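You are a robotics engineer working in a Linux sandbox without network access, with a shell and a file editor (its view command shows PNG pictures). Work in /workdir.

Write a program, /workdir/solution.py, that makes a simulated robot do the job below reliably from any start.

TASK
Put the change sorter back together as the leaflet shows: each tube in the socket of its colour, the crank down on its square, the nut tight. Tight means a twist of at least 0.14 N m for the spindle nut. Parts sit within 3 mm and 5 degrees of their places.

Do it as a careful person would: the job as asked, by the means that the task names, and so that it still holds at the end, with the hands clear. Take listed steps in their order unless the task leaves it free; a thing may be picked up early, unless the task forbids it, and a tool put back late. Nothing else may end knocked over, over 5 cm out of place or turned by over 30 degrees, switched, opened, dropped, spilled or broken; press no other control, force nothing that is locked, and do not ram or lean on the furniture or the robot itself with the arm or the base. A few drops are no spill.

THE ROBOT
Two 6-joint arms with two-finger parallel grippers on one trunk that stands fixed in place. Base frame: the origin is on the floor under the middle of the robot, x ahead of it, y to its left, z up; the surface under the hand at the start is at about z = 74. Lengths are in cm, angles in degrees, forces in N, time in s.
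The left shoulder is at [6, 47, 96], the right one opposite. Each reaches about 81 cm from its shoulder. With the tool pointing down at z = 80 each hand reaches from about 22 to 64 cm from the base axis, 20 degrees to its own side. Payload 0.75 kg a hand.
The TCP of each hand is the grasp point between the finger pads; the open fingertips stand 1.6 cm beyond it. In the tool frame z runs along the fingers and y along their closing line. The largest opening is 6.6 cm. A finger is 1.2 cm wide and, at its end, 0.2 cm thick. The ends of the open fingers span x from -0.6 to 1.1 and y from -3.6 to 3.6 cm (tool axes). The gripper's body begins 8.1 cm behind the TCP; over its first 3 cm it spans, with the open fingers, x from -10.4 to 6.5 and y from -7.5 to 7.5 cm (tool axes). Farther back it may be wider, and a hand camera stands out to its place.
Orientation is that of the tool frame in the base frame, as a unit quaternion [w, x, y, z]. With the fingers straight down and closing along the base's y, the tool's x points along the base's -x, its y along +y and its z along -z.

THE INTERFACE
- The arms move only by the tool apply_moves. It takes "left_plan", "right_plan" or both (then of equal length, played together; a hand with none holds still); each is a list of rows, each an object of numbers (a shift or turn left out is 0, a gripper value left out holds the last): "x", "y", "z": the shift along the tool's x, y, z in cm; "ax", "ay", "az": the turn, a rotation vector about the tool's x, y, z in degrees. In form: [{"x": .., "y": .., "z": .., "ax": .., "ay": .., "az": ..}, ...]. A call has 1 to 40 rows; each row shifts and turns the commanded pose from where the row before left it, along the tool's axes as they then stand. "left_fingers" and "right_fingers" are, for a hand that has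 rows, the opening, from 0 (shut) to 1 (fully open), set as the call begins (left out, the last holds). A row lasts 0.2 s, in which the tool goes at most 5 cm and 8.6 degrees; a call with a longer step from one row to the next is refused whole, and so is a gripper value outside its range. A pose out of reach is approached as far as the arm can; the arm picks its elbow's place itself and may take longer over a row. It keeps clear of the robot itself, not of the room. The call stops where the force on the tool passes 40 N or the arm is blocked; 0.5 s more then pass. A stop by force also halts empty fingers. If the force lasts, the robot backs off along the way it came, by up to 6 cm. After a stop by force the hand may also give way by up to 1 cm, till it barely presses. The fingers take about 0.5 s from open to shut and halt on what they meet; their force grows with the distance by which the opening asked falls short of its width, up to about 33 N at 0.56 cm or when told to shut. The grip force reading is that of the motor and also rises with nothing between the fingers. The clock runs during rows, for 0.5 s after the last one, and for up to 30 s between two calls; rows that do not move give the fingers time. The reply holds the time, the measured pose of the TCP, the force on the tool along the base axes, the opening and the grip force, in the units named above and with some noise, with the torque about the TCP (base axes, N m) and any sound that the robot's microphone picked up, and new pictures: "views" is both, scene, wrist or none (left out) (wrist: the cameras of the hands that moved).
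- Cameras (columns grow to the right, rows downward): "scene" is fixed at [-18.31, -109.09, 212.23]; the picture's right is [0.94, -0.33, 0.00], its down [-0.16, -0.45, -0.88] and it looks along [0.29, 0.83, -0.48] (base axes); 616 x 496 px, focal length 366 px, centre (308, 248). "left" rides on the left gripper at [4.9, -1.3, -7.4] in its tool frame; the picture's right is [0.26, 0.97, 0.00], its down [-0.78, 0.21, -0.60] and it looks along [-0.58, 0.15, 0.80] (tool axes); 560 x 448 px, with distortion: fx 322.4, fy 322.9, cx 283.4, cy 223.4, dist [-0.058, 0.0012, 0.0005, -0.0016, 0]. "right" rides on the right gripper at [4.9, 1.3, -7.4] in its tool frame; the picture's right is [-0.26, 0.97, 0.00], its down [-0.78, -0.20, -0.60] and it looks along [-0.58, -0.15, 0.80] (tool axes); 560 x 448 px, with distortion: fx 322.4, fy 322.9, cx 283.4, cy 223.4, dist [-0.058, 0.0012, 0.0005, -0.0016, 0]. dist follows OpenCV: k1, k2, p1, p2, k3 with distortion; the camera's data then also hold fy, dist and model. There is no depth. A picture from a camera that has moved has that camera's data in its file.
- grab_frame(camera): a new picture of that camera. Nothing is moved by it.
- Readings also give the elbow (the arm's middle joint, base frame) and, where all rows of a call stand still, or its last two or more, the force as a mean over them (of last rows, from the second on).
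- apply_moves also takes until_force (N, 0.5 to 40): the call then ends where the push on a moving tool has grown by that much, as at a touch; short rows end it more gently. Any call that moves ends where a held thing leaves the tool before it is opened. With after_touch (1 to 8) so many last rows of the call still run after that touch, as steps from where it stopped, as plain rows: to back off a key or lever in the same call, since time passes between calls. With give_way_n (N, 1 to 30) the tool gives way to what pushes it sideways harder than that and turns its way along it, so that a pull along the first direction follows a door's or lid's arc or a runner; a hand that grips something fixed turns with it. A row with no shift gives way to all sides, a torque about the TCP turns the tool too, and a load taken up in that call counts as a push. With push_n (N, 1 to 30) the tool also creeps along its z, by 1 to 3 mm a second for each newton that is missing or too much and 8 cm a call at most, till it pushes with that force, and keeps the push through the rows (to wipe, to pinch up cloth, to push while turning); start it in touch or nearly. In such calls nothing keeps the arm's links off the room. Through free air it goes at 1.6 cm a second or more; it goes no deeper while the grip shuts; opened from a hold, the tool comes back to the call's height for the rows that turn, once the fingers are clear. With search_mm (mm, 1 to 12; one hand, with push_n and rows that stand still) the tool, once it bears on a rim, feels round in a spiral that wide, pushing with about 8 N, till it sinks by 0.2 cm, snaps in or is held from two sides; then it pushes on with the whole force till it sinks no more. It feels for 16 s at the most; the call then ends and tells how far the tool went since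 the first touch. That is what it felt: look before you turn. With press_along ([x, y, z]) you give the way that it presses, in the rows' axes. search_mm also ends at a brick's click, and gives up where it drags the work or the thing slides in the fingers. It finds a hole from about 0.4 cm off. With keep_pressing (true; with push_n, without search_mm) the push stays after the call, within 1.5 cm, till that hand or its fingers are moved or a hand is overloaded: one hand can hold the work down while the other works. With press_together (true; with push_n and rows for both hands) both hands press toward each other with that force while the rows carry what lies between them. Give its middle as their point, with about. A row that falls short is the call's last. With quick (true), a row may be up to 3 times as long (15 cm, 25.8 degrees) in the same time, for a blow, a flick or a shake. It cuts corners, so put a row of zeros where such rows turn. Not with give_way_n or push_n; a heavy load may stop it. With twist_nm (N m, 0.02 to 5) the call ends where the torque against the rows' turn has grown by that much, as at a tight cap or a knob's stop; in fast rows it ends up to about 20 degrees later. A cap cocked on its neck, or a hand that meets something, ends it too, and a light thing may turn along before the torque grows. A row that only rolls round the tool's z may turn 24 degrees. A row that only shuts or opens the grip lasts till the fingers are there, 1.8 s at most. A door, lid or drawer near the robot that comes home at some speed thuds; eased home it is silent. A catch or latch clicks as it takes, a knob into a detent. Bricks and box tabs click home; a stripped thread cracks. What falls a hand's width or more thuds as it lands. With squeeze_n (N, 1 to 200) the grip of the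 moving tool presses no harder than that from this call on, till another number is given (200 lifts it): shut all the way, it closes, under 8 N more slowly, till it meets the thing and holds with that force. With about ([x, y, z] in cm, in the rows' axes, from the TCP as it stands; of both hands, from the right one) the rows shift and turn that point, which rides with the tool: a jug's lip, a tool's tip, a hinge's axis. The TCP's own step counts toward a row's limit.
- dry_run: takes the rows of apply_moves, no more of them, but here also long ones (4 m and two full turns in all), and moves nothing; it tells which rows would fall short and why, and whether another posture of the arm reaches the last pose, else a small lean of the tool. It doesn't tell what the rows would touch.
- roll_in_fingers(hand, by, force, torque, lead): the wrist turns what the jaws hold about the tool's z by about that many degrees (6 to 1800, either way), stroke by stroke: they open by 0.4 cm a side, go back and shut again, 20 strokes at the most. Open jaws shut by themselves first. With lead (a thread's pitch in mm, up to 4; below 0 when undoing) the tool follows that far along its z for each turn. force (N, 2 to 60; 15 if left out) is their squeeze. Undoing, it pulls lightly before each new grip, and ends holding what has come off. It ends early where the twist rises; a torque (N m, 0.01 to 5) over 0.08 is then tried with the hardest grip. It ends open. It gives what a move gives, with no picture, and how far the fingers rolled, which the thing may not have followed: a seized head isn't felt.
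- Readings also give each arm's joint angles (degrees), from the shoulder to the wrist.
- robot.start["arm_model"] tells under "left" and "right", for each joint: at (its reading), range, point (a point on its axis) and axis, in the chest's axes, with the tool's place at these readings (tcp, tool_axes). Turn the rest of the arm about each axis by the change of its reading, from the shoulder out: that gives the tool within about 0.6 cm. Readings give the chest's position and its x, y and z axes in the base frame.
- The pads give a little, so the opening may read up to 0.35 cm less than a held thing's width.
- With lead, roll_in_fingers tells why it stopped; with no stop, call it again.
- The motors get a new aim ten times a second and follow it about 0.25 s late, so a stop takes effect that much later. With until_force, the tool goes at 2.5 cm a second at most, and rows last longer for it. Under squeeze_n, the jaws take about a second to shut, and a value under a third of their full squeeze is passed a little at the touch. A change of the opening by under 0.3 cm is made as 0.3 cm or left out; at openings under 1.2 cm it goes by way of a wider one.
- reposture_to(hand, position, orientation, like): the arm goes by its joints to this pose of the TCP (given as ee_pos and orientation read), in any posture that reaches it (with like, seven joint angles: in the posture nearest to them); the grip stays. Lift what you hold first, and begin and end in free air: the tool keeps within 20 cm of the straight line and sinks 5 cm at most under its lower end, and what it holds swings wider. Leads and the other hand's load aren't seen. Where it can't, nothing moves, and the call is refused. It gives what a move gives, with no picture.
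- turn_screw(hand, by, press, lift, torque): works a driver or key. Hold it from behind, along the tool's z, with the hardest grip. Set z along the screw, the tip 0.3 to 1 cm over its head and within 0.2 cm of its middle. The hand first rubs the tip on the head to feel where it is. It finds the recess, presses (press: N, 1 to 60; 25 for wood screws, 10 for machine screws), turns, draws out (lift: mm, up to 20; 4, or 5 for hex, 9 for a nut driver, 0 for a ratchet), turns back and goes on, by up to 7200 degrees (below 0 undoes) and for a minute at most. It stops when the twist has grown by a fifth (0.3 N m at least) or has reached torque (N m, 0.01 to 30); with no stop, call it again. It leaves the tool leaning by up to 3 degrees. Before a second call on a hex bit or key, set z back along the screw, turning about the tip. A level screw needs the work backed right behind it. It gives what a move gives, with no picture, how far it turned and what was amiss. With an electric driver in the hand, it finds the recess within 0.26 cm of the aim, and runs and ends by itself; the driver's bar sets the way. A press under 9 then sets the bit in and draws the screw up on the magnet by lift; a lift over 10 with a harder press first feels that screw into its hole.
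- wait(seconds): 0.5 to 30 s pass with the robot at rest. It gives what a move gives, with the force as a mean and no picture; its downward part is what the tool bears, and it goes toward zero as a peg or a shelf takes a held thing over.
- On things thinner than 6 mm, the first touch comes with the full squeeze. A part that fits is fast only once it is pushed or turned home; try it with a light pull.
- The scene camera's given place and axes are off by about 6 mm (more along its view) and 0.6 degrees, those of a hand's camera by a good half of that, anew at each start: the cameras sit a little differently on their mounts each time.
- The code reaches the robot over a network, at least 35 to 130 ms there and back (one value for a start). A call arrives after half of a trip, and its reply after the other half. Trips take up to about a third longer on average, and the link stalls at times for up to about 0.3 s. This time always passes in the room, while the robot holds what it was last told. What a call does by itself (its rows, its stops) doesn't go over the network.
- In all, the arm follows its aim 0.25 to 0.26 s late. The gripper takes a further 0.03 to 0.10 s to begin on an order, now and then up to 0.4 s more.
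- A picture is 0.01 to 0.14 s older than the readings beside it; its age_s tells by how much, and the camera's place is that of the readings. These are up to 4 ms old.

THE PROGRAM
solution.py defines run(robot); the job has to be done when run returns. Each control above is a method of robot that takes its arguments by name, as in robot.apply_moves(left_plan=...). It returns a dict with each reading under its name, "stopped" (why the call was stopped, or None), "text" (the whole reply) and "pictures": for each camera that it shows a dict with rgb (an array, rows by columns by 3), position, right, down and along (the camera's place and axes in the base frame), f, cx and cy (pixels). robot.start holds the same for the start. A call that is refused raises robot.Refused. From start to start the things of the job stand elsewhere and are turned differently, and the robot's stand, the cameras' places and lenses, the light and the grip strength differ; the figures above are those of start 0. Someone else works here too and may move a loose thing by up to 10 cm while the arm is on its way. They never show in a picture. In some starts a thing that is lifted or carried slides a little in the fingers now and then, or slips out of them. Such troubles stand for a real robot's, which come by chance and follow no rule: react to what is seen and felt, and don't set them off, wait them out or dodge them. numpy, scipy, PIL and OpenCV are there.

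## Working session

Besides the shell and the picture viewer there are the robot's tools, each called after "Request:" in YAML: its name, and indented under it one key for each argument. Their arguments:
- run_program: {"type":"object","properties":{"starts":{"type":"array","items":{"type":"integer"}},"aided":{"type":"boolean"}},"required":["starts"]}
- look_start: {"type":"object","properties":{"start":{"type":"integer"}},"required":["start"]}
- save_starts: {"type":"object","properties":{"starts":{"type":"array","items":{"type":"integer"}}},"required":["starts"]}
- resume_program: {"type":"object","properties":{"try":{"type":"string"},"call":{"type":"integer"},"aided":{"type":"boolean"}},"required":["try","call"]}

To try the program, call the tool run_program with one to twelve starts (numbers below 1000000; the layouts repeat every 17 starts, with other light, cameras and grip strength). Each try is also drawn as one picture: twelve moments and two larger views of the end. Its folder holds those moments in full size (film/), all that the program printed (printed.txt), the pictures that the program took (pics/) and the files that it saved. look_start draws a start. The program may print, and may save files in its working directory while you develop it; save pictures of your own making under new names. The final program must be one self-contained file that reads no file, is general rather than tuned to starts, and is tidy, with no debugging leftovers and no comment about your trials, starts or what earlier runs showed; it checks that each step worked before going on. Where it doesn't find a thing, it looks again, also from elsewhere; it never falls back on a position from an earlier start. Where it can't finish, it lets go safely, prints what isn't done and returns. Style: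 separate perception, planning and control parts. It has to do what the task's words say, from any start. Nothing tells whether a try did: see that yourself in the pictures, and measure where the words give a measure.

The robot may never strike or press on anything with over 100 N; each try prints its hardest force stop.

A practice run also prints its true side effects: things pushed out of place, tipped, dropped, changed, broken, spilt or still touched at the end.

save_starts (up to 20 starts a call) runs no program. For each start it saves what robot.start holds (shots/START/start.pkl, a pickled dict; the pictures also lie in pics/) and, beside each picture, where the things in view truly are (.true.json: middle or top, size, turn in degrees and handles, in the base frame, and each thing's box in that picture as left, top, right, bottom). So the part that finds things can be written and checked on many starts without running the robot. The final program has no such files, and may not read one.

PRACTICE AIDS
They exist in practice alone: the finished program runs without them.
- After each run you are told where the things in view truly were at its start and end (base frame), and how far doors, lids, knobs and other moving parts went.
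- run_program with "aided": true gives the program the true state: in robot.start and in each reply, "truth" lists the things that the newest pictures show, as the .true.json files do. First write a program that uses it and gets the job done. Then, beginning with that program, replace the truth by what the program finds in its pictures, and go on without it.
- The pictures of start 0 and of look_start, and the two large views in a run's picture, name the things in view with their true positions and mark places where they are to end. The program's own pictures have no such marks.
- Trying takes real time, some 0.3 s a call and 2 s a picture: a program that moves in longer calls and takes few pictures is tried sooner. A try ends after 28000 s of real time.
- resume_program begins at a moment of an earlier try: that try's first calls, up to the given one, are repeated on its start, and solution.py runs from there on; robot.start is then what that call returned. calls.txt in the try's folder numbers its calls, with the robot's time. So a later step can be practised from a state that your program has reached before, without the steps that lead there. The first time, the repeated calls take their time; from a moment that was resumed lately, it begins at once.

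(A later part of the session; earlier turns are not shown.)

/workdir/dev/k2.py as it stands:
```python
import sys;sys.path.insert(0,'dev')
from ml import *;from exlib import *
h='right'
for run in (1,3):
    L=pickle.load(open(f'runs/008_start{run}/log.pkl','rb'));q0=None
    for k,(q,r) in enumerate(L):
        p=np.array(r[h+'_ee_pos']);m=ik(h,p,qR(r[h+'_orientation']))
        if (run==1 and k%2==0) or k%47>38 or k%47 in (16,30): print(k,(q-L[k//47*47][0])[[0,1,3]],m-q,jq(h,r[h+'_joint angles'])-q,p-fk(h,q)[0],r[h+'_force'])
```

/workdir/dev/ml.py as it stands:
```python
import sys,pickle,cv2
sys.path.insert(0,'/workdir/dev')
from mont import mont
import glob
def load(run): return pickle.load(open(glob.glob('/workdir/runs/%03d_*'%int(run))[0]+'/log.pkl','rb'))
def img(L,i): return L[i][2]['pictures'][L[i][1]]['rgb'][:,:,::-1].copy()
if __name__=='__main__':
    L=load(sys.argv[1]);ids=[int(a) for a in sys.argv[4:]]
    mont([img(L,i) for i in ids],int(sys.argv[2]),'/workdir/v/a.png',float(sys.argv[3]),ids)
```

Request:
run_program:
  starts: [1,3]

```text
start 1: the program ran to its end; ended at 84 s after 96 calls; force stops 0; side effects: none; picture: runs/008_start1/film.png
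truly, at the start (base frame, cm): change sorter base middle [54.0, -0.4, 83.5], turned -6.0 degrees; dime tube middle [38.5, 35.0, 77.7], turned 16.0 degrees; penny tube middle [46.9, 41.6, 77.7], turned 174.0 degrees; nickel tube middle [51.2, 19.9, 77.7], turned -97.0 degrees; quarter tube middle [33.8, 2.6, 77.7], turned -138.0 degrees; front shield middle [69.4, 20.8, 78.2], turned -74.0 degrees; coin rail middle [36.2, 16.2, 74.8], turned -180.0 degrees; hopper bowl middle [52.9, -22.4, 75.9], turned -163.0 degrees; pocket disc middle [51.7, -44.9, 76.7], turned 21.0 degrees; hand crank middle [32.3, -17.6, 75.6], turned -24.0 degrees; spindle nut middle [41.3, -15.3, 74.7], turned 109.0 degrees
truly, at the end (base frame, cm): change sorter base middle [54.0, -0.4, 83.5], turned -6.0 degrees; dime tube middle [38.5, 35.0, 77.7], turned 16.0 degrees; penny tube middle [46.9, 41.6, 77.7], turned 174.0 degrees; nickel tube middle [51.2, 19.9, 77.7], turned -97.0 degrees; quarter tube middle [33.8, 2.6, 77.7], turned -138.0 degrees; front shield middle [69.4, 20.8, 78.2], turned -74.0 degrees; coin rail middle [36.2, 16.2, 74.8], turned -180.0 degrees; hopper bowl middle [52.9, -22.4, 75.9], turned -163.0 degrees; pocket disc middle [51.7, -44.9, 76.7], turned 21.0 degrees; hand crank middle [32.3, -17.6, 75.6], turned -24.0 degrees; spindle nut middle [41.3, -15.3, 74.7], turned 109.0 degrees; leaflet middle [77.6, -24.2, 87.3], turned -96.0 degrees
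right cmd [ 35. -35.  90.] err [-0.32  0.44  0.2 ] [ 0.2  0.5 -0.1] F [3.8, 1.8, -1.4] None [23.2, -0.1, 0.0, 121.9, 0.4, 58.6, 23.0]
right cmd [ 60. -22.  98.] err [-0.61 -0.36 -0.31] [ 0.1  1.1 -0.1] F [-4.8, -1.6, -0.1] None [23.0, 21.6, 0.0, 87.1, 11.4, 27.9, -14.7]
clock: 84.1
left_ee_pos: [26.84, 10.97, 108.09]
left_orientation: [-0.005, 0.002, 1.0, 0.009]
left_force: [1.4, 0.2, -0.7]
left_mean force: [0.42, -0.68, 0.21]
left_wrist_torque: [0.05, 0.04, -0.03]
left_gripper_width: 6.6
left_gripper_force: 0.0
left_joint angles: [59.9, 12.5, 0.0, 69.7, 0.1, 98.9, 59.7]
left_elbow: [12.19, 36.4, 124.01]
right_ee_pos: [58.41, -21.03, 96.04]
right_orientation: [0.334, -0.223, 0.908, 0.118]
right_force: [0.9, 0.3, 0.8]
right_mean force: [0.67, 0.32, 1.3]
right_wrist_torque: [-0.03, -0.08, 0.05]
right_gripper_width: 6.6
right_gripper_force: 0.0
right_joint angles: [24.3, 23.1, 0.0, 86.9, 12.1, 29.5, -11.7]
right_elbow: [21.72, -39.9, 121.29]
right joints allow a turn about the tool's z of: [180.0, -160.0]
chest position: [-0.0, -0.01, 96.01]
chest axes: [[1.0, 0.0, 0.0], [0.0, 1.0, 0.0], [0.0, 0.0, 1.0]]

start 3: the program ran to its end; ended at 91 s after 96 calls; force stops 0; side effects: none; picture: runs/008_start3/film.png
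truly, at the start (base frame, cm): change sorter base middle [52.5, 6.2, 83.5], turned -96.0 degrees; dime tube middle [39.3, 18.9, 77.7], turned 33.0 degrees; penny tube middle [34.3, 28.5, 77.7], turned 148.0 degrees; nickel tube middle [29.4, 38.4, 77.7], turned -18.0 degrees; quarter tube middle [32.7, 4.0, 77.7], turned -27.0 degrees; front shield middle [58.9, 29.8, 78.2], turned -99.0 degrees; coin rail middle [47.0, 34.2, 74.8], turned 89.0 degrees; hopper bowl middle [49.1, -18.2, 75.9], turned -143.0 degrees; pocket disc middle [55.4, -35.3, 76.7], turned 17.0 degrees; hand crank middle [30.8, 16.1, 75.6], turned 111.0 degrees; spindle nut middle [35.9, -22.6, 74.7], turned -17.0 degrees
truly, at the end (base frame, cm): change sorter base middle [52.5, 6.2, 83.5], turned -96.0 degrees; dime tube middle [39.3, 18.9, 77.7], turned 33.0 degrees; penny tube middle [34.3, 28.5, 77.7], turned 148.0 degrees; nickel tube middle [29.4, 38.4, 77.7], turned -18.0 degrees; quarter tube middle [32.7, 4.0, 77.7], turned -27.0 degrees; front shield middle [58.9, 29.8, 78.2], turned -99.0 degrees; coin rail middle [47.0, 34.2, 74.8], turned 89.0 degrees; hopper bowl middle [49.1, -18.2, 75.9], turned -143.0 degrees; pocket disc middle [55.4, -35.3, 76.7], turned 17.0 degrees; hand crank middle [30.8, 16.1, 75.6], turned 111.0 degrees; spindle nut middle [35.9, -22.6, 74.7], turned -17.0 degrees; leaflet middle [76.1, -11.4, 87.3], turned -94.0 degrees
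right cmd [ 35. -35.  90.] err [ 0.04  0.29 -0.08] [ 0.5  0.5 -0.1] F [4.7, 2.3, 0.3] None [22.5, 0.7, 0.0, 121.7, 0.8, 58.0, 22.1]
right cmd [ 60. -22.  98.] err [-0.63  0.16 -0.56] [0.4 1.5 0.3] F [-5.5, -1.4, -0.1] None [23.3, 22.2, 0.0, 86.6, 12.0, 28.1, -15.0]
clock: 90.7
left_ee_pos: [31.48, 16.33, 110.44]
left_orientation: [-0.008, 0.001, 1.0, 0.008]
left_force: [0.7, 0.3, 0.6]
left_mean force: [-0.03, 0.17, 0.05]
left_wrist_torque: [0.02, -0.03, -0.03]
left_gripper_width: 6.6
left_gripper_force: 0.1
left_joint angles: [50.2, 9.7, 0.0, 69.1, 0.2, 102.5, 50.1]
left_elbow: [13.02, 38.59, 124.6]
right_ee_pos: [58.41, -21.11, 95.75]
right_orientation: [0.33, -0.22, 0.91, 0.123]
right_force: [1.6, 0.8, 0.6]
right_mean force: [1.96, 0.89, 1.18]
right_wrist_torque: [-0.02, -0.05, -0.04]
right_gripper_width: 6.6
right_gripper_force: 0.0
right_joint angles: [24.0, 23.3, 0.0, 87.1, 13.7, 29.6, -12.8]
right_elbow: [21.8, -39.88, 121.19]
right joints allow a turn about the tool's z of: [190.0, -160.0]
chest position: [0.0, -0.0, 95.99]
chest axes: [[1.0, 0.0, 0.0], [0.0, 1.0, 0.0], [0.0, 0.0, 1.0]]
```

```bash
cd /workdir; python3 dev/k2.py
```

```text
0 [0. 0. 0.] [ 0.72 -0.38  0.04  0.41  0.56  0.5 ] [ 0.72 -0.32  0.06  0.4   0.66  0.42] [-0.37  0.4   0.19] [4.7, 2.0, -0.6]
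2 [0. 0. 0.] [ 0.71 -0.41  0.1   0.41  0.54  0.5 ] [ 0.72 -0.42  0.06  0.4   0.66  0.42] [-0.39  0.39  0.18] [4.1, 1.2, 0.3]
4 [0.24 0.24 0.5 ] [ 0.36 -0.6  -0.    0.44 -0.09 -0.28] [ 0.38 -0.66 -0.    0.4  -0.04 -0.38] [-0.04  0.34  0.33] [2.7, 1.0, 0.6]
6 [0.48 0.48 1.  ] [ 0.15 -0.74 -0.13  0.54 -0.02 -0.39] [ 0.14 -0.8  -0.06  0.6  -0.14 -0.58] [0.07 0.29 0.45] [1.6, 0.0, 0.8]
8 [0.72 0.72 1.5 ] [-0.07 -0.74 -0.11  0.7  -0.14 -0.64] [-0.1  -0.74 -0.12  0.8  -0.14 -0.78] [0.12 0.24 0.44] [0.2, -0.1, 1.3]
10 [0.96 0.96 2.  ] [-0.07 -0.51 -0.31  0.53 -0.14 -0.28] [-0.04 -0.58 -0.28  0.5  -0.14 -0.28] [0.24 0.24 0.4 ] [1.5, 1.2, 0.9]
12 [1.2 1.2 2.5] [-0.15 -0.53 -0.36  0.72 -0.17 -0.52] [-0.18 -0.52 -0.34  0.7  -0.14 -0.58] [0.28 0.28 0.42] [0.4, -0.4, 1.4]
14 [1.44 1.44 3.  ] [-0.28 -0.4  -0.45  0.55  0.07 -0.4 ] [-0.32 -0.46 -0.4   0.7   0.16 -0.68] [0.29 0.16 0.39] [0.0, -0.1, 1.0]
16 [1.68 1.68 3.5 ] [-0.18 -0.23 -0.57  0.32  0.07 -0.24] [-0.26 -0.2  -0.56  0.4   0.06 -0.48] [0.35 0.17 0.34] [-0.3, -0.5, 1.3]
18 [1.44 1.44 3.  ] [ 0.13 -0.03 -0.15  0.87  0.41 -0.05] [ 0.08  0.04 -0.2   0.9   0.46 -0.18] [-0.17  0.29  0.1 ] [-0.1, 0.1, 0.1]
20 [1.2 1.2 2.5] [ 0.27  0.23  0.12  0.86  0.42 -0.2 ] [ 0.32  0.28  0.06  0.8   0.56 -0.28] [-0.39  0.27 -0.14] [-2.5, -0.2, -1.2]
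22 [0.96 0.96 2.  ] [ 0.36  0.47  0.37  0.77  0.25 -0.12] [ 0.36  0.52  0.32  0.8   0.26 -0.18] [-0.52  0.23 -0.37] [-1.1, 0.7, -3.1]
24 [0.72 0.72 1.5 ] [0.5  0.36 0.54 0.64 0.14 0.17] [0.5  0.36 0.58 0.7  0.16 0.02] [-0.59  0.24 -0.4 ] [-0.2, 0.1, -2.3]
26 [0.48 0.48 1.  ] [ 0.27  0.4   0.51  0.91  0.07 -0.37] [ 0.24  0.4   0.44  1.    0.16 -0.38] [-0.52  0.23 -0.42] [-0.5, 0.9, -1.4]
28 [0.24 0.24 0.5 ] [ 0.16  0.5   0.48  0.76 -0.16 -0.1 ] [ 0.18  0.54  0.5   0.8  -0.14 -0.08] [-0.4   0.17 -0.47] [0.0, 1.3, -1.6]
30 [0. 0. 0.] [ 0.14  0.67  0.46  0.93  0.17 -0.37] [ 0.22  0.68  0.36  0.9   0.26 -0.28] [-0.52  0.16 -0.56] [-0.6, 0.8, -3.3]
32 [0.24 0.24 0.5 ] [-0.06  0.22 -0.03  0.73  0.01 -0.41] [-0.02  0.14 -0.    0.7   0.06 -0.48] [-0.08  0.17 -0.1 ] [0.4, 0.5, -1.3]
34 [0.48 0.48 1.  ] [-0.21 -0.1  -0.26  0.45 -0.12 -0.35] [-0.16 -0.1  -0.36  0.5  -0.04 -0.48] [0.2  0.11 0.16] [2.1, -0.3, -0.8]
36 [0.72 0.72 1.5 ] [-0.35 -0.28 -0.45  0.6   0.15 -0.76] [-0.3  -0.34 -0.42  0.6   0.16 -0.68] [0.25 0.1  0.34] [1.8, 1.0, 1.6]
38 [0.96 0.96 2.  ] [-0.49 -0.48 -0.1   0.54  0.   -0.71] [-0.54 -0.48 -0.08  0.6   0.06 -0.78] [ 0.16 -0.03  0.3 ] [3.0, -0.2, 0.0]
39 [-0.54 -0.24  0.  ] [ 0.02  0.17  0.76  1.11  0.48 -0.65] [-0.04  0.22  0.72  1.2   0.56 -0.68] [-0.74  0.07 -0.42] [-0.7, 1.0, -2.9]
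40 [-0.54 -0.24  0.  ] [-0.09  0.13  0.63  0.83  0.37 -0.73] [-0.04  0.12  0.62  0.8   0.36 -0.78] [-0.57 -0.02 -0.35] [-0.3, -0.4, -2.5]
41 [0.96 0.96 2.  ] [-0.34 -0.53 -0.34  0.52 -0.33 -0.78] [-0.34 -0.48 -0.38  0.5  -0.24 -0.88] [0.38 0.14 0.42] [1.3, 0.5, 1.7]
42 [0.96 0.96 2.  ] [-0.34 -0.42 -0.29  0.63 -0.28 -0.83] [-0.34 -0.48 -0.28  0.6  -0.24 -0.78] [0.31 0.15 0.34] [-0.1, -0.2, 1.2]
43 [-0.54 -0.24  0.  ] [ 0.38  0.34  0.97  0.95  0.03 -0.22] [ 0.36  0.42  0.92  0.9   0.16 -0.18] [-0.79  0.2  -0.61] [-0.3, -0.4, -2.7]
44 [-0.54 -0.24  0.  ] [ 0.39  0.4   0.78  0.89  0.05 -0.29] [ 0.36  0.32  0.82  0.8   0.06 -0.28] [-0.69  0.23 -0.56] [-0.8, 0.5, -2.1]
45 [0.96 0.96 2.  ] [-0.2  -0.2  -0.5   0.46 -0.35 -0.72] [-0.24 -0.18 -0.48  0.5  -0.34 -0.88] [0.42 0.22 0.31] [0.7, 0.4, 1.1]
46 [0.96 0.96 2.  ] [-0.15 -0.23 -0.37  0.52 -0.35 -0.7 ] [-0.24 -0.08 -0.48  0.6  -0.24 -0.88] [0.33 0.23 0.27] [1.4, -0.7, 1.5]
48 [0. 0. 0.] [-0.25 -0.75  1.2   0.93  0.36 -0.56] [-0.24 -0.72  1.09  1.1   0.45 -0.76] [-0.51 -0.32 -0.17] [-5.3, -2.2, -0.3]
50 [0.12 0.12 0.25] [-0.41 -0.64  0.97  1.12  0.07 -1.01] [-0.36 -0.64  0.91  1.05  0.2  -1.01] [-0.29 -0.38 -0.03] [-5.4, -1.0, -0.1]
52 [0.36 0.36 0.75] [-0.36 -0.52  0.49  1.07  0.05 -1.04] [-0.3  -0.48  0.45  0.85  0.2  -0.81] [-0.11 -0.26  0.2 ] [-3.3, -1.7, 2.2]
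54 [0.6  0.6  1.25] [-0.19 -0.56  0.02  0.4   0.27 -0.22] [-0.14 -0.62  0.09  0.35  0.2  -0.31] [-0.02 -0.13  0.51] [-0.5, 0.0, 0.4]
56 [0.84 0.84 1.75] [-0.38 -0.48 -0.21  0.64  0.23 -0.83] [-0.38 -0.46 -0.27  0.45  0.3  -0.61] [ 0.16 -0.23  0.61] [0.9, -0.2, 3.3]
58 [1.08 1.08 2.25] [-0.36 -0.41 -0.34  0.69  0.37 -0.81] [-0.32 -0.4  -0.33  0.75  0.4  -0.91] [ 0.17 -0.17  0.61] [0.4, 0.2, 1.9]
60 [1.32 1.32 2.75] [-0.12 -0.47 -0.2   0.53  0.17 -0.09] [-0.16 -0.44 -0.19  0.65  0.2  -0.31] [0.07 0.01 0.61] [0.8, 0.6, 1.8]
62 [1.56 1.56 3.25] [-0.29 -0.35 -0.46  0.52  0.31 -0.38] [-0.3  -0.38 -0.45  0.65  0.3  -0.61] [ 0.22 -0.1   0.63] [1.3, -0.2, 1.7]
63 [1.68 1.68 3.5 ] [-0.39 -0.38 -0.5   0.74  0.36 -0.51] [-0.42 -0.3  -0.53  0.6   0.45 -0.46] [ 0.26 -0.14  0.69] [0.7, -0.4, 2.1]
64 [1.56 1.56 3.25] [-0.25 -0.23 -0.28  1.32  0.68 -0.69] [-0.3  -0.18 -0.25  1.35  0.7  -0.81] [-0.03  0.02  0.34] [-1.4, -1.1, 0.8]
66 [1.32 1.32 2.75] [-0.04  0.07  0.16  1.13  0.07 -0.34] [-0.06  0.06  0.11  0.95  0.3  -0.21] [-0.13  0.11 -0.15] [0.6, 1.8, 0.2]
68 [1.08 1.08 2.25] [ 0.15  0.33  0.39  1.41  0.45 -0.77] [ 0.18  0.3   0.37  1.25  0.4  -0.71] [-0.44  0.27 -0.65] [-2.0, -0.9, -1.2]
70 [0.84 0.84 1.75] [ 0.06  0.55  0.53  1.56  0.41 -1.09] [ 0.12  0.54  0.43  1.35  0.5  -0.81] [-0.45  0.18 -0.98] [-3.1, -0.2, -1.7]
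72 [0.6  0.6  1.25] [ 0.07  0.79  0.56  1.61  0.65 -0.93] [ 0.16  0.78  0.49  1.25  0.8  -0.61] [-0.52  0.19 -1.3 ] [-1.9, 0.9, -2.2]
74 [0.36 0.36 0.75] [ 0.16  0.94  0.75  1.13  0.52 -0.28] [ 0.1   1.02  0.65  1.15  0.6  -0.41] [-0.56  0.17 -1.59] [-1.1, -0.2, -2.8]
76 [0.12 0.12 0.25] [ 0.15  1.15  0.4   0.94  0.93 -0.35] [ 0.14  1.16  0.41  0.85  1.   -0.31] [-0.5   0.18 -1.67] [0.1, 0.2, -4.3]
77 [0. 0. 0.] [ 0.13  1.11  0.39  1.34  0.6  -0.76] [ 0.16  1.18  0.39  1.2   0.65 -0.66] [-0.41  0.24 -1.54] [1.7, 0.0, -2.5]
78 [0.12 0.12 0.25] [ 0.02  1.01  0.09  0.76  0.31 -0.38] [ 0.04  0.96  0.21  0.75  0.3  -0.41] [-0.15  0.11 -1.16] [3.8, 1.5, -0.8]
80 [0.36 0.36 0.75] [-0.22  0.67 -0.15  0.74  0.44 -0.57] [-0.2   0.72 -0.15  0.75  0.5  -0.61] [ 0.01 -0.08 -0.66] [1.8, 1.0, -0.6]
82 [0.6  0.6  1.25] [-0.29  0.46 -0.15  0.46  0.28 -0.2 ] [-0.34  0.48 -0.11  0.55  0.3  -0.41] [ 0.09 -0.18 -0.42] [0.8, -0.1, 0.5]
84 [0.84 0.84 1.75] [-0.25  0.19 -0.4   0.42  0.65 -0.21] [-0.18  0.24 -0.47  0.15  0.7   0.09] [ 0.08 -0.13 -0.04] [0.3, -0.7, -0.1]
86 [-0.54 -0.24  0.  ] [ 0.18  0.91  0.79  0.83  0.76 -0.2 ] [ 0.2   0.92  0.75  0.9   0.85 -0.26] [-0.6   0.14 -1.67] [0.3, 0.4, -3.6]
87 [-0.54 -0.24  0.  ] [ 0.13  0.87  0.67  0.74  0.7  -0.34] [ 0.2   0.82  0.65  0.5   0.75 -0.26] [-0.51  0.1  -1.53] [0.9, 0.1, -2.9]
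88 [0.96 0.96 2.  ] [-0.04 -0.33 -0.25  0.76  0.18 -0.82] [-0.   -0.28 -0.35  0.4   0.25 -0.56] [0.03 0.12 0.5 ] [2.0, 0.9, 0.6]
89 [0.96 0.96 2.  ] [ 0.05 -0.29 -0.29  0.37  0.36 -0.31] [-0.   -0.28 -0.25  0.6   0.35 -0.56] [-0.02  0.14  0.44] [1.3, 0.7, 1.0]
90 [-0.54 -0.24  0.  ] [ 0.11  0.92  0.65  0.76  0.91 -0.05] [ 0.1   0.82  0.75  0.7   0.75 -0.06] [-0.55  0.08 -1.62] [-0.9, -0.2, -2.1]
91 [-0.54 -0.24  0.  ] [ 0.09  0.81  0.77  0.58  0.55 -0.28] [ 0.1   0.82  0.75  0.4   0.65 -0.06] [-0.49  0.03 -1.52] [-0.6, -0.1, -2.9]
92 [0.96 0.96 2.  ] [ 0.06 -0.33 -0.36 -0.2   0.13  0.19] [ 0.1  -0.38 -0.25 -0.3   0.05  0.34] [0.1  0.08 0.56] [1.1, 0.0, 1.0]
93 [0.96 0.96 2.  ] [ 0.15 -0.39 -0.08 -0.31 -0.12  0.43] [ 0.1  -0.28 -0.25 -0.3   0.05  0.34] [0.02 0.11 0.47] [0.9, 0.3, 0.8]
16 [1.68 1.68 3.5 ] [-0.29 -0.36 -0.42  0.82 -0.02 -0.85] [-0.36 -0.4  -0.46  0.8  -0.04 -0.88] [0.27 0.24 0.35] [0.4, -0.3, 1.1]
30 [0. 0. 0.] [ 0.12  0.57  0.69  1.1   0.09 -0.36] [ 0.12  0.58  0.76  1.2   0.06 -0.48] [-0.64  0.16 -0.61] [-0.4, -0.1, -2.9]
39 [-0.54 -0.24  0.  ] [-0.14  0.5   0.63  1.28  0.33 -0.91] [-0.14  0.52  0.62  1.3   0.36 -0.88] [-0.64  0.07 -0.55] [-0.8, 0.0, -2.4]
40 [-0.54 -0.24  0.  ] [-0.09  0.43  0.53  1.09  0.08 -0.75] [-0.14  0.42  0.62  1.2   0.06 -0.88] [-0.48  0.1  -0.47] [0.2, 0.2, -2.9]
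41 [0.96 0.96 2.  ] [-0.22 -0.74 -0.08  0.65 -0.42 -0.84] [-0.24 -0.78 -0.08  0.7  -0.34 -0.88] [0.24 0.19 0.42] [0.7, 0.1, 1.6]
42 [0.96 0.96 2.  ] [-0.21 -0.84  0.09  0.7  -0.4  -0.86] [-0.24 -0.78  0.02  0.7  -0.34 -0.88] [0.13 0.17 0.4 ] [1.0, 0.6, 1.2]
43 [-0.54 -0.24  0.  ] [ 0.26  0.35  0.91  1.    0.18 -0.02] [ 0.26  0.42  0.92  1.1   0.26 -0.08] [-0.79  0.15 -0.59] [-0.3, -0.4, -0.9]
44 [-0.54 -0.24  0.  ] [ 0.27  0.29  0.78  0.97  0.01 -0.34] [ 0.26  0.22  0.82  1.   -0.04 -0.38] [-0.65  0.2  -0.5 ] [0.3, -0.1, -2.3]
45 [0.96 0.96 2.  ] [-0.   -0.81 -0.05  0.76 -0.18 -0.79] [ 0.06 -0.78 -0.08  0.7  -0.14 -0.78] [0.09 0.29 0.45] [1.2, 0.4, 2.1]
46 [0.96 0.96 2.  ] [-0.   -0.79  0.05  0.82 -0.19 -0.83] [ 0.06 -0.78 -0.08  0.8  -0.04 -0.78] [0.03 0.28 0.4 ] [0.9, 0.2, 2.3]
63 [1.68 1.68 3.5 ] [-0.34 -0.25 -0.21  1.41  0.09 -1.22] [-0.42 -0.3  -0.13  1.5   0.05 -1.36] [ 0.15 -0.03  0.44] [1.5, 0.8, 1.7]
77 [0. 0. 0.] [ 0.21  1.17  0.76  0.96  0.06 -0.21] [ 0.16  1.18  0.69  1.1   0.15 -0.36] [-0.43  0.22 -1.75] [1.7, 0.3, -2.5]
86 [-0.54 -0.24  0.  ] [ 0.12  1.13  0.4   1.25  0.8  -0.16] [ 0.2   1.12  0.35  1.    0.85 -0.06] [-0.45  0.21 -1.61] [-0.3, 0.5, -3.7]
87 [-0.54 -0.24  0.  ] [0.16 1.09 0.3  0.81 0.81 0.06] [ 0.2   1.12  0.25  0.8   0.85 -0.06] [-0.41  0.2  -1.51] [-1.2, 0.1, -3.0]
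88 [0.96 0.96 2.  ] [-0.18 -0.11 -1.19  0.59  0.89 -0.59] [-0.2  -0.08 -1.15  0.9   0.95 -0.96] [0.29 0.1  0.79] [1.5, 1.0, 1.1]
89 [0.96 0.96 2.  ] [-0.21 -0.11 -1.02  0.9   0.83 -0.84] [-0.2  -0.08 -1.15  0.9   0.95 -0.86] [0.23 0.1  0.69] [0.9, -0.5, 2.0]
90 [-0.54 -0.24  0.  ] [-0.07  1.18  0.1   1.86  1.29 -0.7 ] [-0.    1.12  0.15  1.7   1.25 -0.66] [-0.41  0.16 -1.54] [-1.0, -0.2, -2.8]
91 [-0.54 -0.24  0.  ] [-0.08  1.08  0.04  1.64  1.1  -0.6 ] [-0.1   1.12 -0.05  1.6   1.25 -0.66] [-0.32  0.13 -1.35] [-1.1, 0.5, -2.5]
92 [0.96 0.96 2.  ] [-0.21 -0.1  -0.23  0.98  0.02 -0.68] [-0.2  -0.08 -0.25  1.    0.05 -0.76] [ 0.13 -0.    0.29] [0.7, 0.7, 1.4]
93 [0.96 0.96 2.  ] [-0.15 -0.12 -0.06  1.01  0.07 -0.37] [-0.2  -0.08 -0.05  1.3   0.15 -0.76] [0.02 0.03 0.18] [1.6, 0.8, 0.6]
```

```bash
cd /workdir; ls dev runs; cat dev/exlib.py
```

```text
dev:
b1.py
b2.py
b3.py
b4.py
ba.py
base_fit.pkl
base_fit2.pkl
bmodel.py
camu.py
e1.py
e2.py
e3.py
e4.py
e5.py
exlib.py
f1.py
f2.py
fing.pkl
fit_bowl.pkl
fit_crank.pkl
fit_disc.pkl
fit_nut.pkl
fit_rail.pkl
fit_shield.pkl
fit_stand.pkl
fit_tube.pkl
k1.py
k2.py
ml.py
mont.py
p1.py
pmodel.py
trk.py

runs:
002_start0
003_start0
004_start2
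005_start7
006_start8
007_start1
007_start3
008_start1
008_start3
import numpy as np, cv2, pickle, os, sys, time
from scipy.spatial.transform import Rotation as Rot
np.set_printoptions(precision=2,suppress=True,linewidth=200)
def qR(q): return Rot.from_quat([q[1],q[2],q[3],q[0]]).as_matrix()
def Rq(R):
    q=Rot.from_matrix(R).as_quat(); return [q[3],q[0],q[1],q[2]]
def rz(a):
    c,s=np.cos(np.radians(a)),np.sin(np.radians(a)); return np.array([[c,-s,0],[s,c,0],[0,0,1]])
def ry(a):
    c,s=np.cos(np.radians(a)),np.sin(np.radians(a)); return np.array([[c,0,s],[0,1,0],[-s,0,c]])
def rx(a):
    c,s=np.cos(np.radians(a)),np.sin(np.radians(a)); return np.array([[1,0,0],[0,c,-s],[0,s,c]])
DOWN=np.diag([-1.,1,-1])
CAM={'left':(np.array([4.9,-1.3,-7.4]),np.array([[0.26,0.97,0],[-0.78,0.21,-0.6],[-0.58,0.15,0.8]]).T),
     'right':(np.array([4.9,1.3,-7.4]),np.array([[-0.26,0.97,0],[-0.78,-0.2,-0.6],[-0.58,-0.15,0.8]]).T)}
SH={'left':np.array([6,47,96.]),'right':np.array([6,-47,96.])}
L1=np.hypot(5.955,30);OFF=np.degrees(np.arctan2(5.955,30));L2=30.;L3=19.975
LO=np.array([-175,-104,2,-175,-105,-175.]);HI=np.array([175,70,178,175,126,175.])
def fk(h,q):
    # q: 6 joints, geometric signs
    R=rz(q[0])@ry(q[1]);e=SH[h]+R@[5.955,0,30];R=R@ry(q[2]);w=e+R@[0,0,30]
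    R=R@rz(q[3])@ry(q[4])@rz(q[5]);return w+L3*R[:,2],R,e,w
def jq(h,j):
    s=-1 if h=='left' else 1
    return np.array([s*j[0],j[1],j[3],s*j[4],j[5],s*j[6]])
def qj(h,q):
    s=-1 if h=='left' else 1
    return [s*q[0],q[1],0,q[2],s*q[3],q[4],s*q[5]]
def wrap(a): return (a+180)%360-180
def ik(h,p,R,flip=False):
    w=np.array(p)-L3*R[:,2]-SH[h];r=np.hypot(w[0],w[1]);d=np.linalg.norm(w)
    c=(d*d-L1*L1-L2*L2)/(2*L1*L2)
    if abs(c)>=1: return None
    b=np.arccos(c);q1=np.degrees(np.arctan2(w[1],w[0]))
    a=np.arctan2(r,w[2])-np.arctan2(L2*np.sin(b),L1+L2*np.cos(b))
    q2=np.degrees(a)-OFF;q3=np.degrees(b)+OFF
    M=(rz(q1)@ry(q2+q3)).T@R
    q5=np.degrees(np.arccos(np.clip(M[2,2],-1,1)));q4=np.degrees(np.arctan2(M[1,2],M[0,2]));q6=np.degrees(np.arctan2(M[2,1],-M[2,0]))
    if flip: q4,q5,q6=wrap(q4+180),-q5,wrap(q6+180)
    return np.array([q1,q2,q3,q4,q5,q6])
def margin(h,p,R):
    q=ik(h,p,R)
    if q is None: return -1
    m=np.minimum(q-LO,HI-q);m[2]=min(m[2],q[2]-18);m[4]=min(m[4],q[4]-8)
    return m.min()
class Ex:
    def __init__(s,robot):
        s.r=robot; s.last=robot.start; s.log=[]
        s.cmd={h:(np.array(s.last[h+'_ee_pos']),qR(s.last[h+'_orientation'])) for h in('left','right')}
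    def meas(s,h): return np.array(s.last[h+'_ee_pos']),qR(s.last[h+'_orientation'])
    def rows(s,h,path):
        p0,R0=s.cmd[h];out=[]
        for p,R in path:
            out.append(dict(zip(['x','y','z','ax','ay','az'],map(float,[*(R0.T@(p-p0)),*Rot.from_matrix(R0.T@R).as_rotvec(degrees=True)]))));p0,R0=p,R
        return out
    def line(s,h,p,R,step=4,astep=8):
        p0,R0=s.cmd[h]; rv=Rot.from_matrix(R0.T@R).as_rotvec(degrees=True)
        n=int(max(1,np.ceil(np.linalg.norm(p-p0)/step),np.ceil(np.linalg.norm(rv)/astep)))
        return [(p0+(p-p0)*t,R0@Rot.from_rotvec(rv*t,degrees=True).as_matrix()) for t in np.arange(1,n+1)/n]
    def jline(s,h,p,R):
        q0=ik(h,*s.cmd[h]);q1=ik(h,p,R)
        for n in range(1,200):
            path=[fk(h,q0+(q1-q0)*t)[:2] for t in np.arange(1,n+1)/n]
            rows=s.rows(h,path)
            if all(np.linalg.norm([r['x'],r['y'],r['z']])<4.5 and np.linalg.norm([r['ax'],r['ay'],r['az']])<8 for r in rows): return path
    def go(s,h,p,R=None,f=None,step=4,show=True,joint=False,**kw):
        p=np.array(p,float); R=s.cmd[h][1] if R is None else R
        path=s.jline(h,p,R) if joint else s.line(h,p,R,step)
        if min(margin(h,*x) for x in path)<0: print('UNREACHABLE',h,p);return None
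        rows=s.rows(h,path)
        if f is not None: kw[h+'_fingers']=f
        for i in range(0,len(rows),40):
            s.last=s.r.apply_moves(**{h+'_plan':rows[i:i+40]},**kw)
        s.cmd[h]=(p,R); pm,Rm=s.meas(h)
        if show: print(h,'cmd',p,'err',(pm-p),Rot.from_matrix(Rm@R.T).as_rotvec(degrees=True).round(1),'F',s.last[h+'_force'],s.last['stopped'],s.last[h+'_joint angles'])
        return s.last
    def snap(s,h,tag=''):
        r=s.r.grab_frame(camera=h); s.log.append((tag,h,r,s.last)); return r
    def lookpose(s,h,target,dist,az,el,zmin=84,rolls=range(-180,180,10),pref=0):
        # camera sits at azimuth az / elevation el from the target
        d=np.array([np.cos(np.radians(az))*np.cos(np.radians(el)),np.sin(np.radians(az))*np.cos(np.radians(el)),np.sin(np.radians(el))])
        c,Rc=CAM[h];u,_,vt=np.linalg.svd(Rc);Rc=u@vt
        al=-d;rt=np.cross([0,0,1],al) if el<89.9 else np.array([np.sin(np.radians(az)),-np.cos(np.radians(az)),0]);rt/=np.linalg.norm(rt);B=np.c_[rt,np.cross(al,rt),al]
        best=None
        for roll in rolls:
            R=B@rz(roll)@Rc.T;p=np.array(target)+dist*d-R@c
            m=margin(h,p,R)
            low=min((p+R@np.array(v))[2] for v in [(0,3.6,1.6),(0,-3.6,1.6),(6.5,7.5,-8),(6.5,-7.5,-8),(-10.4,7.5,-8),(-10.4,-7.5,-8),(0,0,-20)])
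            if m<3 or low<zmin: continue
            sc=min(m,15)-abs(wrap(roll-pref))*0.1
            if best is None or sc>best[0]: best=(sc,p,R)
        return None if best is None else best[1:]
    def look(s,h,target,dist,az,el,tag='',**kw):
        x=s.lookpose(h,target,dist,az,el,**kw)
        if x is None: print('no view',h,target,dist,az,el);return None
        if s.go(h,*x,joint=True) is None: return None
        s.last=s.r.wait(seconds=0.5); return s.snap(h,tag)
    def save(s,name='log.pkl'): pickle.dump(s.log,open(name,'wb'))
```

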